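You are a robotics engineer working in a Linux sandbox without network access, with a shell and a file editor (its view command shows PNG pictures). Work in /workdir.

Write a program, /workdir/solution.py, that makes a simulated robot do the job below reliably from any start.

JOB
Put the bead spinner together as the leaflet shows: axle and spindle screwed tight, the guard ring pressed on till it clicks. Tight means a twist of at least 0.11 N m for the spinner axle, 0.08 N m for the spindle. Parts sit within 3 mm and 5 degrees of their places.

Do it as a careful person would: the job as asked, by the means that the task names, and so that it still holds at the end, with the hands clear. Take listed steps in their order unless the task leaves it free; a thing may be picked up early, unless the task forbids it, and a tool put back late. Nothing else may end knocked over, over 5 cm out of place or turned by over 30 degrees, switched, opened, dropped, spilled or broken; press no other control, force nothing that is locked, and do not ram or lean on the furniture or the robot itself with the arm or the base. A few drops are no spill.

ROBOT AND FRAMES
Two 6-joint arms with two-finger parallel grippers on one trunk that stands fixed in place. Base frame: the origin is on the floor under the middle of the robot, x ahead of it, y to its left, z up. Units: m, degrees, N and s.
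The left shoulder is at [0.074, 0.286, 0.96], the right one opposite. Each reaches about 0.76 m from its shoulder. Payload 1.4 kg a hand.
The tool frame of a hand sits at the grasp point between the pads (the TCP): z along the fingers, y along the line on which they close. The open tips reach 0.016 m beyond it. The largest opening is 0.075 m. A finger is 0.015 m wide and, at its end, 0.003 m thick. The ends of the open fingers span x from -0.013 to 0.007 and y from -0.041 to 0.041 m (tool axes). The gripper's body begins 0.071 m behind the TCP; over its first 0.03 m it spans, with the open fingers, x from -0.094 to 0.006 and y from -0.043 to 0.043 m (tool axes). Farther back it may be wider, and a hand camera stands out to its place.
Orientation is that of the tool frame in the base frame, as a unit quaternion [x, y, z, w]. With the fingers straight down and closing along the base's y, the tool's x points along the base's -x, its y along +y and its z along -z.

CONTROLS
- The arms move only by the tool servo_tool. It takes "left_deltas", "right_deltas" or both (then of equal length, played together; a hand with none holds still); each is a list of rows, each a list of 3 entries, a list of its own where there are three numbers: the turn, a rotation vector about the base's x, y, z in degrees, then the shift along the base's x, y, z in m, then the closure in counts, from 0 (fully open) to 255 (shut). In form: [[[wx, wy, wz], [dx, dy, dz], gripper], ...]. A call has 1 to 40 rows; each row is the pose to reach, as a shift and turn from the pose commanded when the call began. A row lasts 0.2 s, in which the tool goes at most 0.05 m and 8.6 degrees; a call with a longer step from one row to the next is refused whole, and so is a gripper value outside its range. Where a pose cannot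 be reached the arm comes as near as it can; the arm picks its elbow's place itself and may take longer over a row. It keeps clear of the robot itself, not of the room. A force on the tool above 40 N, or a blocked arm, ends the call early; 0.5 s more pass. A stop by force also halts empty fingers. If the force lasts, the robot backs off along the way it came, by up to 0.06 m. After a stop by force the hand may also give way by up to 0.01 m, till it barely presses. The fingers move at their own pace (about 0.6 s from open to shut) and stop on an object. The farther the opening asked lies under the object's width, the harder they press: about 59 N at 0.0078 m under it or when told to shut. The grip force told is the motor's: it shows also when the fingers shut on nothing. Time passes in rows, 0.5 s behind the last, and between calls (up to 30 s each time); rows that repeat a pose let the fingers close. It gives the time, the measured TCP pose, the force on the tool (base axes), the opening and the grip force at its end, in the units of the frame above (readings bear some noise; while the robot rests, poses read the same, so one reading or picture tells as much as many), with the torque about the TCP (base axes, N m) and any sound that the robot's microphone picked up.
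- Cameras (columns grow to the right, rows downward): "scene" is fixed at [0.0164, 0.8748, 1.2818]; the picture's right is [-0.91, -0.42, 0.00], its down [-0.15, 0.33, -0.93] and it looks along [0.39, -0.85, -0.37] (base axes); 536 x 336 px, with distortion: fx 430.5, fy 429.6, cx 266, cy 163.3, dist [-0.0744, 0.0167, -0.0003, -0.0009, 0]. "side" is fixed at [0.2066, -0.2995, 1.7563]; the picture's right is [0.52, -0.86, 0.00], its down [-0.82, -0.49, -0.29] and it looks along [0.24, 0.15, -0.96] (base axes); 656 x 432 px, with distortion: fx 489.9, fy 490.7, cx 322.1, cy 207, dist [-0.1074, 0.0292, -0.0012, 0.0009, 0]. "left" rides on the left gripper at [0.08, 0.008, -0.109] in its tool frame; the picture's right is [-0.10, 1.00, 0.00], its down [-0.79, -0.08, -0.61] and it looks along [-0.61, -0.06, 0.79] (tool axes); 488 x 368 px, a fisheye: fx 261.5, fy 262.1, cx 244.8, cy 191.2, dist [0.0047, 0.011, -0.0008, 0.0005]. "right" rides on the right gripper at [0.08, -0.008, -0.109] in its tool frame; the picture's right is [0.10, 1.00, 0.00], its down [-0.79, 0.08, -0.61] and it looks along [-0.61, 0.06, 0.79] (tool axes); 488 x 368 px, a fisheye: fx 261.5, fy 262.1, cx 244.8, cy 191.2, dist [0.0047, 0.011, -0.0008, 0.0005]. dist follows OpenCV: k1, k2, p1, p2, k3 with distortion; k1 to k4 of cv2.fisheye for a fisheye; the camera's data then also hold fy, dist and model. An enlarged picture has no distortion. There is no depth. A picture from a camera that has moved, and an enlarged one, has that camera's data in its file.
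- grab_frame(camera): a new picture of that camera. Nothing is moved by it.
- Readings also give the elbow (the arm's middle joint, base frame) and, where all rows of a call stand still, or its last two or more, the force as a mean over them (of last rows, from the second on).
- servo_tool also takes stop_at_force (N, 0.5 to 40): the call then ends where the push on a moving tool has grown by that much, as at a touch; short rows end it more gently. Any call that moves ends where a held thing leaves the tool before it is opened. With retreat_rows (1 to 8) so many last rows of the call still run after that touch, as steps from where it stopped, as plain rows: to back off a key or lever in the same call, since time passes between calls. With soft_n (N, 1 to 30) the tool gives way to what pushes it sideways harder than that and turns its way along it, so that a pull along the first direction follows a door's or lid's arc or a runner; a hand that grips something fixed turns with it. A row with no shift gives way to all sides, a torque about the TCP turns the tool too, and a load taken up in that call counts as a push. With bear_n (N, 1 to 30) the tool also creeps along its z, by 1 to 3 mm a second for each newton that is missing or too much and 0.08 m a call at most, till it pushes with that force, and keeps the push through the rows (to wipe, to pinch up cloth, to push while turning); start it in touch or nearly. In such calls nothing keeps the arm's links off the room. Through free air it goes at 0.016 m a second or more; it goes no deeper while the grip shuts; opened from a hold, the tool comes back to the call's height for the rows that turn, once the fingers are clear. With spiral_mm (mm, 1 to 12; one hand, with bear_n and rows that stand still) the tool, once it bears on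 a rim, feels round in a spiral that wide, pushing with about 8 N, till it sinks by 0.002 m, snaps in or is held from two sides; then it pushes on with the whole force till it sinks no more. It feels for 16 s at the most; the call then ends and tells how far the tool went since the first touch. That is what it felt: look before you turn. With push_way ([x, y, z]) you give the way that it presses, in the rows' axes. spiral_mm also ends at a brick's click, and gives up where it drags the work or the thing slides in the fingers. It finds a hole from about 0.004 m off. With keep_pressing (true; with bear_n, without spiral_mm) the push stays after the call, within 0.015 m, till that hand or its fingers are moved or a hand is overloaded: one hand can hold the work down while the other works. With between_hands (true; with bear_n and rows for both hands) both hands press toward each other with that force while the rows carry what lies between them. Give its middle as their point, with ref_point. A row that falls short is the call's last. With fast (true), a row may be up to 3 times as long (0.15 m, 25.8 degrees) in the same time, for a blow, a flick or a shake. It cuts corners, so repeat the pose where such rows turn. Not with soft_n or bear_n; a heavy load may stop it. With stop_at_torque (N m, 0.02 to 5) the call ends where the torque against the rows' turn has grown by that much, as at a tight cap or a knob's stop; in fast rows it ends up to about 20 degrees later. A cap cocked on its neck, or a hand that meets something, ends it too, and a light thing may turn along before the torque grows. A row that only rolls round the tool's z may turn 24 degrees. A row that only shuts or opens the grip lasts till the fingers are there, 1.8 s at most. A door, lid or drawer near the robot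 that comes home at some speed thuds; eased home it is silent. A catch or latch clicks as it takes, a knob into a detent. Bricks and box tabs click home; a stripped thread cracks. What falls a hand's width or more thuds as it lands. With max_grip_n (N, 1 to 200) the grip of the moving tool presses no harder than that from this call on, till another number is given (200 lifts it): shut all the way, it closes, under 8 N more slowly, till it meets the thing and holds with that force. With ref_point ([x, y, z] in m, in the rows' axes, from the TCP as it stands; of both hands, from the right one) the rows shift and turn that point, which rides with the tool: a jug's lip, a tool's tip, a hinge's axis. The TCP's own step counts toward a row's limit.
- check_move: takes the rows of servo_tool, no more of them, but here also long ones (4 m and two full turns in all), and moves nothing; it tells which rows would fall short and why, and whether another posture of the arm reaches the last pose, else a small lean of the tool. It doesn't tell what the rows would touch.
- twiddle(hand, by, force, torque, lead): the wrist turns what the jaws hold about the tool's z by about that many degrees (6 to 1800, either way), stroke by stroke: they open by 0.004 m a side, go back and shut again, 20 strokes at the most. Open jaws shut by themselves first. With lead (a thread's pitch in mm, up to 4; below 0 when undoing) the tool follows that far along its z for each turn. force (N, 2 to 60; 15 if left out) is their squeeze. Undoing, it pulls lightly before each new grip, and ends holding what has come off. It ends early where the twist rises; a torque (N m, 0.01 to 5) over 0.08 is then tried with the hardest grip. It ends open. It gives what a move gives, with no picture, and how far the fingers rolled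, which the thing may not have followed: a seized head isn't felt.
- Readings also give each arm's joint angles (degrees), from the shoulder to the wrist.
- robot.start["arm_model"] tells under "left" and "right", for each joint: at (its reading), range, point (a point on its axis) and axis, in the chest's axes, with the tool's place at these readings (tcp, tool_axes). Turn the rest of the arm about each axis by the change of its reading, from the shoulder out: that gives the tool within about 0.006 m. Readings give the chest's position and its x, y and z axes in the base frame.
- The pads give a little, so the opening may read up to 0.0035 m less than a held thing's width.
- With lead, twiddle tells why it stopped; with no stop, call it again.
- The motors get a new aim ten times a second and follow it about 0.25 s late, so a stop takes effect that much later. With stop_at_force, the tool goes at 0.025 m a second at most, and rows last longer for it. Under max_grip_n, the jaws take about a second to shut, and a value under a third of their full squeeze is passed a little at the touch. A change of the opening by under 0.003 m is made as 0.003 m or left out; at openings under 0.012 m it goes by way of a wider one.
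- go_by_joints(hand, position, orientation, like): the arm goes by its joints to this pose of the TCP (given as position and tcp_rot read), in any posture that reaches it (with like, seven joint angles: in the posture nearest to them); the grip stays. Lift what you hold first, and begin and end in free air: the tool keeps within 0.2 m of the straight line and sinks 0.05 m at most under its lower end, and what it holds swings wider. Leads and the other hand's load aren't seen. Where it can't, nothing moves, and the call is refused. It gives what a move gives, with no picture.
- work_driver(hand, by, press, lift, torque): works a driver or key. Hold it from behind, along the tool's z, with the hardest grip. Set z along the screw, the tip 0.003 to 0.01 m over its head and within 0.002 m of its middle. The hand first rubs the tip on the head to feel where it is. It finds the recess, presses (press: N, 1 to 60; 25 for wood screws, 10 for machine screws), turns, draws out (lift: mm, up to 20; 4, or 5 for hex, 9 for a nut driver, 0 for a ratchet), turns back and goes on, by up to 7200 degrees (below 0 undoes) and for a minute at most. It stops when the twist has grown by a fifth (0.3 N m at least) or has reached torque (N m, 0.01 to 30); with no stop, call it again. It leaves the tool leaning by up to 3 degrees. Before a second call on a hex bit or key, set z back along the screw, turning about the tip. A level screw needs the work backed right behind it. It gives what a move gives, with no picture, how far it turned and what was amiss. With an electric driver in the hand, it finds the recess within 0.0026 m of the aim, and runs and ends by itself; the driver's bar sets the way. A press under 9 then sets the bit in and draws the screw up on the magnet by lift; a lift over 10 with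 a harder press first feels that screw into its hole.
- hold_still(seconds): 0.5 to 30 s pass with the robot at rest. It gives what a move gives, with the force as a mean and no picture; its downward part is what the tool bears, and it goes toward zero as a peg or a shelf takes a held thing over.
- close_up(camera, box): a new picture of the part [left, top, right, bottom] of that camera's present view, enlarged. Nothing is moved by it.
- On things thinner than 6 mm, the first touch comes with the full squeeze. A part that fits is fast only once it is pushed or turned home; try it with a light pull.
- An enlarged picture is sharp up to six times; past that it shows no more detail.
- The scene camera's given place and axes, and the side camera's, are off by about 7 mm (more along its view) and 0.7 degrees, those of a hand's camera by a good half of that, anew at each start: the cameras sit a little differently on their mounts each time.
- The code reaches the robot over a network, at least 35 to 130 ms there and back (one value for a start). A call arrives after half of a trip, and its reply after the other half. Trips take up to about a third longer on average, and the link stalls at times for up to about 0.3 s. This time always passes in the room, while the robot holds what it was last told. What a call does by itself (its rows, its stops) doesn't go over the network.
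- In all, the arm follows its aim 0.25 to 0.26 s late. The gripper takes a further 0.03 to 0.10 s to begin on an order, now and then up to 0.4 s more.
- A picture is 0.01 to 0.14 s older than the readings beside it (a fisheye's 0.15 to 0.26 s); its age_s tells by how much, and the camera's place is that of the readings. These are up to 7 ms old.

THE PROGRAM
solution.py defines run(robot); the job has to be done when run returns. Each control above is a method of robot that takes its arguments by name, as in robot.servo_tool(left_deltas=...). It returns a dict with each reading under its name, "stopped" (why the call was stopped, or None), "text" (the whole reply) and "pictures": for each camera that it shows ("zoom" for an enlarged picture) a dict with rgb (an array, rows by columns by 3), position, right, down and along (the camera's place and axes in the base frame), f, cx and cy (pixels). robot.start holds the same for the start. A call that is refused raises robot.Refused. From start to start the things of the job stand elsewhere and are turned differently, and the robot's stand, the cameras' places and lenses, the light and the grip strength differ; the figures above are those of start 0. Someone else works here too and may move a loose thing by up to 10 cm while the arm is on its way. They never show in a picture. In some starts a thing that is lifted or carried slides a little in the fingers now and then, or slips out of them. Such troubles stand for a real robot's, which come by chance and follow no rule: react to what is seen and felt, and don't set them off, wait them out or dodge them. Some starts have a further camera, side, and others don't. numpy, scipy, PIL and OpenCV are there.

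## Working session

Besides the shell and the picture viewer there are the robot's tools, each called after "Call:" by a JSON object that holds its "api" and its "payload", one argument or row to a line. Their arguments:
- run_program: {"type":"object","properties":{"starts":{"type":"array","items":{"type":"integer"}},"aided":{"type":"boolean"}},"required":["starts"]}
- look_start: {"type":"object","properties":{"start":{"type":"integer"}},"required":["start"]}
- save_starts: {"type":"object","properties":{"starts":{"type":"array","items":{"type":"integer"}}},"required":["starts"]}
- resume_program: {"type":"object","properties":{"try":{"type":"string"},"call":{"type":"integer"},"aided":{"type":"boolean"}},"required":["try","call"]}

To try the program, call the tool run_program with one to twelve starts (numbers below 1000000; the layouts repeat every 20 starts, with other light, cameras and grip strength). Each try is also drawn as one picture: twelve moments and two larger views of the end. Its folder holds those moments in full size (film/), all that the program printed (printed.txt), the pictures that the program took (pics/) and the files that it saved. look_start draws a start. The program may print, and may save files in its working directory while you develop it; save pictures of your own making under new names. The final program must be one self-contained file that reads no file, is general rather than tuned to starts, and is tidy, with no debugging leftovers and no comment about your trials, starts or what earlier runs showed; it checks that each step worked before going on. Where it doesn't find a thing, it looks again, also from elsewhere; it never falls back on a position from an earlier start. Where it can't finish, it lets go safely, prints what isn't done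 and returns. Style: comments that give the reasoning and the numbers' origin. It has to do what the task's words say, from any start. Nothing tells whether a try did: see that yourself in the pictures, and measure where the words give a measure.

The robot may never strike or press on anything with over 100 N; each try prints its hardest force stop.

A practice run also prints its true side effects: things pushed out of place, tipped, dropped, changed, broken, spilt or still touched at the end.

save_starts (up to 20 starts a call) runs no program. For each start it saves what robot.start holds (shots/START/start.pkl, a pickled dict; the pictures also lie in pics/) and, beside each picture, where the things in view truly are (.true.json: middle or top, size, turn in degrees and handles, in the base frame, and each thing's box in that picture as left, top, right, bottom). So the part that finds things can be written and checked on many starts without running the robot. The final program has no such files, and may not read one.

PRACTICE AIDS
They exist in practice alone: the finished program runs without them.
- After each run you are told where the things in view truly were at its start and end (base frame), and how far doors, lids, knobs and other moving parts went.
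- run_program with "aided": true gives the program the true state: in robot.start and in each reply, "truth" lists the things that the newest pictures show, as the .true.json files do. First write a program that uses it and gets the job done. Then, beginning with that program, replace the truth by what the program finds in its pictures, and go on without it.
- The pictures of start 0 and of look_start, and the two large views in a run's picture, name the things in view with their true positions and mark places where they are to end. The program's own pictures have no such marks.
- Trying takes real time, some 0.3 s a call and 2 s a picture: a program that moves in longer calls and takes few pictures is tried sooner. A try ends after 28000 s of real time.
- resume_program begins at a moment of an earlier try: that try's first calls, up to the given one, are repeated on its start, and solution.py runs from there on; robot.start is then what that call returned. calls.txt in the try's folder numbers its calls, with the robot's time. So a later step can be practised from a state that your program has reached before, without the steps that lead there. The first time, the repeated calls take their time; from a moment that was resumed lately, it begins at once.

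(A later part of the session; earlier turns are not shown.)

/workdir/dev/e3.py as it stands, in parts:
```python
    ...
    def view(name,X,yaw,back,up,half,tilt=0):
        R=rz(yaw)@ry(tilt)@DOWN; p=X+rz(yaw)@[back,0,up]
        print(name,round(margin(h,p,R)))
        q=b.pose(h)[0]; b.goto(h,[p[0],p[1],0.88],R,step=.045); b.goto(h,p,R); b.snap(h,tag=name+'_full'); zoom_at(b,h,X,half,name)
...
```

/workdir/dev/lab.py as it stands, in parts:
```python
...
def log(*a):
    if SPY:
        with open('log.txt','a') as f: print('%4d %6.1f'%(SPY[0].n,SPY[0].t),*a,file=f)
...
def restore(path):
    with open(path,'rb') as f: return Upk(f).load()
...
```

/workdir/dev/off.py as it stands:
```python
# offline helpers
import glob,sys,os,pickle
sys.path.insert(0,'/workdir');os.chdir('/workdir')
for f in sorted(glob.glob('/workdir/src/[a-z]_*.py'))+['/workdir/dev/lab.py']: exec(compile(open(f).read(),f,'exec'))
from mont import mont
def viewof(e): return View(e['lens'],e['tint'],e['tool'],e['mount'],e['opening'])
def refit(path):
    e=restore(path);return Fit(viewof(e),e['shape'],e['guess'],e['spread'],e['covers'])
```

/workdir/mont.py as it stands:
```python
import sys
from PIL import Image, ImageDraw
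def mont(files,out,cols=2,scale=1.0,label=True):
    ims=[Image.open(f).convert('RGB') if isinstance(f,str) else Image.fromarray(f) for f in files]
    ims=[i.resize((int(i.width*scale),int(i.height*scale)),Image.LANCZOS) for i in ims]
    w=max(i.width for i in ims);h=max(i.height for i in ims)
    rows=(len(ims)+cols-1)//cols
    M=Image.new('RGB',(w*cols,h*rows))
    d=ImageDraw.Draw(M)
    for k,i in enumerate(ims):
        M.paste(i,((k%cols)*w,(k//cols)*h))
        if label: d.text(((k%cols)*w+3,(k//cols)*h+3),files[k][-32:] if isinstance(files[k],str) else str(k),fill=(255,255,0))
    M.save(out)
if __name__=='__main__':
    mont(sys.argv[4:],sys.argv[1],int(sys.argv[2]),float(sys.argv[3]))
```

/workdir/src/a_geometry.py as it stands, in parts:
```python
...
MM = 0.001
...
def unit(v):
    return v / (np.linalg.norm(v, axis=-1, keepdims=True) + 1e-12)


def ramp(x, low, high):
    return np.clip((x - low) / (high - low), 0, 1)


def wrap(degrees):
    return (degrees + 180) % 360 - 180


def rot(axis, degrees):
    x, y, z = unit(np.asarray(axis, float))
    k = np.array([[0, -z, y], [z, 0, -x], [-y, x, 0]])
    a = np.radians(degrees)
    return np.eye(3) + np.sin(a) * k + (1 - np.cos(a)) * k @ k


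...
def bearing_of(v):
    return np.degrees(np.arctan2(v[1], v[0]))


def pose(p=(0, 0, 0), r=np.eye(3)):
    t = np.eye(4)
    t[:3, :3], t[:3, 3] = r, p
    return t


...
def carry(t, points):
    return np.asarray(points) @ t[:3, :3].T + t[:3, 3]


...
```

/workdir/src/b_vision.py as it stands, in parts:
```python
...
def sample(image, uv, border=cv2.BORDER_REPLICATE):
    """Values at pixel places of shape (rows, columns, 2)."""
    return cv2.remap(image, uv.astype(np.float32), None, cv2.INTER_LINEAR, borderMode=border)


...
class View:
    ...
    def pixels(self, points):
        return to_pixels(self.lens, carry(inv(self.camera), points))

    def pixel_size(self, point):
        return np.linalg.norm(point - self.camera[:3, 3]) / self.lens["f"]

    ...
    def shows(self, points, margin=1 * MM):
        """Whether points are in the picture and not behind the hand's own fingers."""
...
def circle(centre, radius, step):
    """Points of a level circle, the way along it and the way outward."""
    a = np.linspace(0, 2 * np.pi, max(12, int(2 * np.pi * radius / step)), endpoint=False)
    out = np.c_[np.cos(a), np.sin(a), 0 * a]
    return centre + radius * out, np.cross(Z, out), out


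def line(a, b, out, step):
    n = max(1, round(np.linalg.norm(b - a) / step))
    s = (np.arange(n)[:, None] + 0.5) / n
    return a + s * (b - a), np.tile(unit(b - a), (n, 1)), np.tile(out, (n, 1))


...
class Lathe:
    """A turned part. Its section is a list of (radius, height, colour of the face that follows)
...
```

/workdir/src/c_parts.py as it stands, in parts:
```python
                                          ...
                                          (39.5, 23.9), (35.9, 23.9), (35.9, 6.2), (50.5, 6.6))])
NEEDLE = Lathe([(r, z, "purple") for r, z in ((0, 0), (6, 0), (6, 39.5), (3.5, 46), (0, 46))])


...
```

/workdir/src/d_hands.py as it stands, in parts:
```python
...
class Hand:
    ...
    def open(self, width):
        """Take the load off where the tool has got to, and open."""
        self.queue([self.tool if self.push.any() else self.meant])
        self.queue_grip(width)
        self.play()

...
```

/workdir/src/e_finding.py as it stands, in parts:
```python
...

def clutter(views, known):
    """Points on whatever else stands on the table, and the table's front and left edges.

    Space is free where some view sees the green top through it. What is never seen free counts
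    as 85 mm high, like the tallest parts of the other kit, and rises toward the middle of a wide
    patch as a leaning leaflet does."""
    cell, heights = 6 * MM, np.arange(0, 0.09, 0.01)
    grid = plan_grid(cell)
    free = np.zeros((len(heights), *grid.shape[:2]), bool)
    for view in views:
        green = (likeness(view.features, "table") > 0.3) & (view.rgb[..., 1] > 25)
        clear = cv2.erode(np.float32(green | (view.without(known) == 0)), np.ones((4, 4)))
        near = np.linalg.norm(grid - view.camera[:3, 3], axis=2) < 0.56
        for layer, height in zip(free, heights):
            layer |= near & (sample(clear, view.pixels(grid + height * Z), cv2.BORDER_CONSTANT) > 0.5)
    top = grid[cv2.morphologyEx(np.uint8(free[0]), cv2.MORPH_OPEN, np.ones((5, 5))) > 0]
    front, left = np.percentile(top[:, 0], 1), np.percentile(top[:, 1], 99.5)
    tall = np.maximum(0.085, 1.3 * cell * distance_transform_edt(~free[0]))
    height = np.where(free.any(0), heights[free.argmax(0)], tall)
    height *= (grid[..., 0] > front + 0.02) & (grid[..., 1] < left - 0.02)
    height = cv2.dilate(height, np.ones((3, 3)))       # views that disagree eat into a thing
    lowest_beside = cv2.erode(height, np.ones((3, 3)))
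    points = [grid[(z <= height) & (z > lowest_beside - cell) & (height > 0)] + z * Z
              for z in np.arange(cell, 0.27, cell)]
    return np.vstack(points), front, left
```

View /workdir/v/a.png

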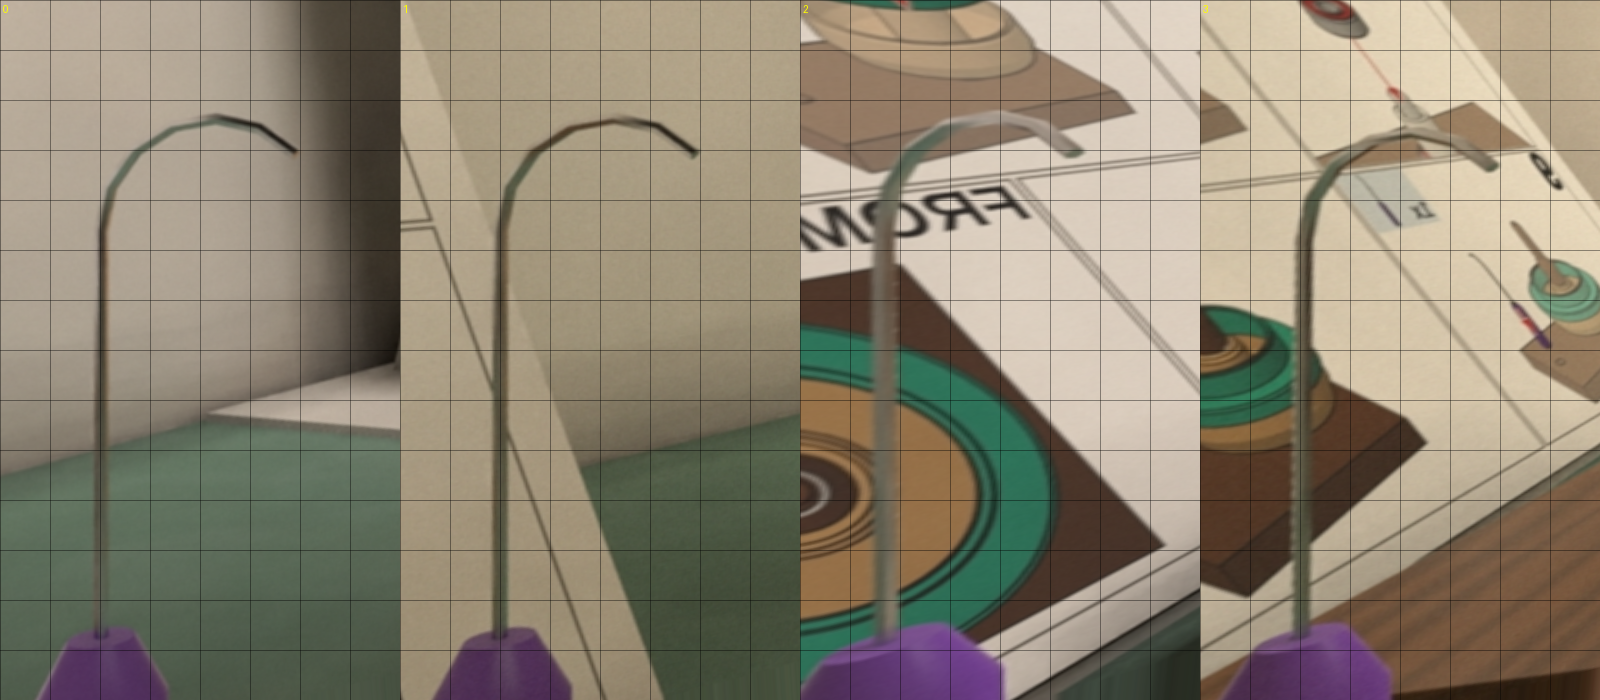

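```bash
cd /workdir; python - <<'E'
p='/workdir/src/c_parts.py';s=open(p).read()
s=s.replace('''NEEDLE = Lathe([(r, z, "purple") for r, z in ((0, 0), (6, 0), (6, 39.5), (3.5, 46), (0, 46))])
''','''NEEDLE = Lathe([(r, z, "purple") for r, z in ((0, 0), (6, 0), (6, 44), (3.4, 50.5), (0, 50.5))])
# The needle's wire rises from the handle and bends toward +x through three eighths of a circle.
STEM = np.arange(51, 91.5)[:, None] * Z * MM
HOOK = np.array([(11.2, 0, 91.4) - 11.2 * rot(Y, a) @ X for a in range(5, 136, 5)]) * MM
''')
open(p,'w').write(s)
p='/workdir/src/e_finding.py';s=open(p).read()
s=s.replace('''def clutter(views, known):''','''def hook_turn(view, place):
    """How far the needle's hook is turned from the x axis of its handle's pose, and how clear that is.

    The polished wire has no colour of its own, so it is told as a thin line that differs from
    both its sides. The turn wins that accounts for the greatest length of such line."""
    image, pixel = np.log(view.rgb + 12), view.pixel_size(carry(place, HOOK[0])) / MM
    shifts = np.stack(np.meshgrid(*[np.arange(-3, 3.1, 0.2)] * 2), -1).reshape(-1, 2) / pixel
    doubt = 0.2 * (shifts * pixel).__pow__(2).sum(1)

    def worth(points, weight):
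        uv = view.pixels(points)
        along = np.gradient(uv, axis=0)
        across = unit(along)[:, None, ::-1] * [1, -1] * 1.1 / pixel
        mid, *sides = (sample(image, uv[:, None] + shifts + k * across) for k in (0, -1, 1))
        a, b = (mid - side for side in sides)
        ridge = np.sqrt(np.maximum((a * b).sum(2), 0))
        length = np.linalg.norm(along, axis=1) * pixel * weight * view.shows(points)
        return length @ (ridge / np.hypot(ridge, 0.2) - 0.3)

    stem = carry(place, STEM)
    stem_worth, near_stem = worth(stem[-20:], 1) - doubt, cKDTree(view.pixels(stem))
    turns, scores = np.arange(0, 360, 1.5), []
    for turn in turns:
        hook = carry(place @ pose(r=rot(Z, turn)), HOOK)
        apart = ramp(near_stem.query(view.pixels(hook))[0] * pixel, 0.6, 1.4)
        scores.append((worth(hook, apart) + stem_worth).max() - stem_worth.max())
    near = np.exp((np.array(scores) - max(scores)) / 0.3) * (abs(wrap(turns - turns[np.argmax(scores)])) < 12)
    return bearing_of([near @ np.cos(np.radians(turns)), near @ np.sin(np.radians(turns))]), max(scores)


def clutter(views, known):''').replace('(shifts * pixel).__pow__(2).sum(1)','((shifts * pixel) ** 2).sum(1)')
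open(p,'w').write(s)
E
cat > dev/t8.py <<'E'
exec(open('/workdir/dev/off.py').read())
ims=[]
for s in(10,11):
  for k in (8,10,12,14):
    d=restore('runs/034_start%d/hook%d.pkl'%(s,k));v=d['view'];P=d['pose']@pose(-.0044*Z);t=d['truth']['beading needle'][0];hd=t['yaw']+90
    t0=time.time();a,sc=hook_turn(v,P);print(s,k,round(wrap(a-hd),1),round(sc,1),round(time.time()-t0,1))
E
python dev/t8.py
```

```text
10 8 2.6 10.4 1.4
10 10 39.0 17.4 1.3
10 12 0.6 10.5 0.9
10 14 2.6 11.1 0.9
11 8 -4.6 7.2 0.9
11 10 3.1 17.1 1.2
11 12 2.2 10.0 1.3
11 14 1.3 7.0 1.3
```

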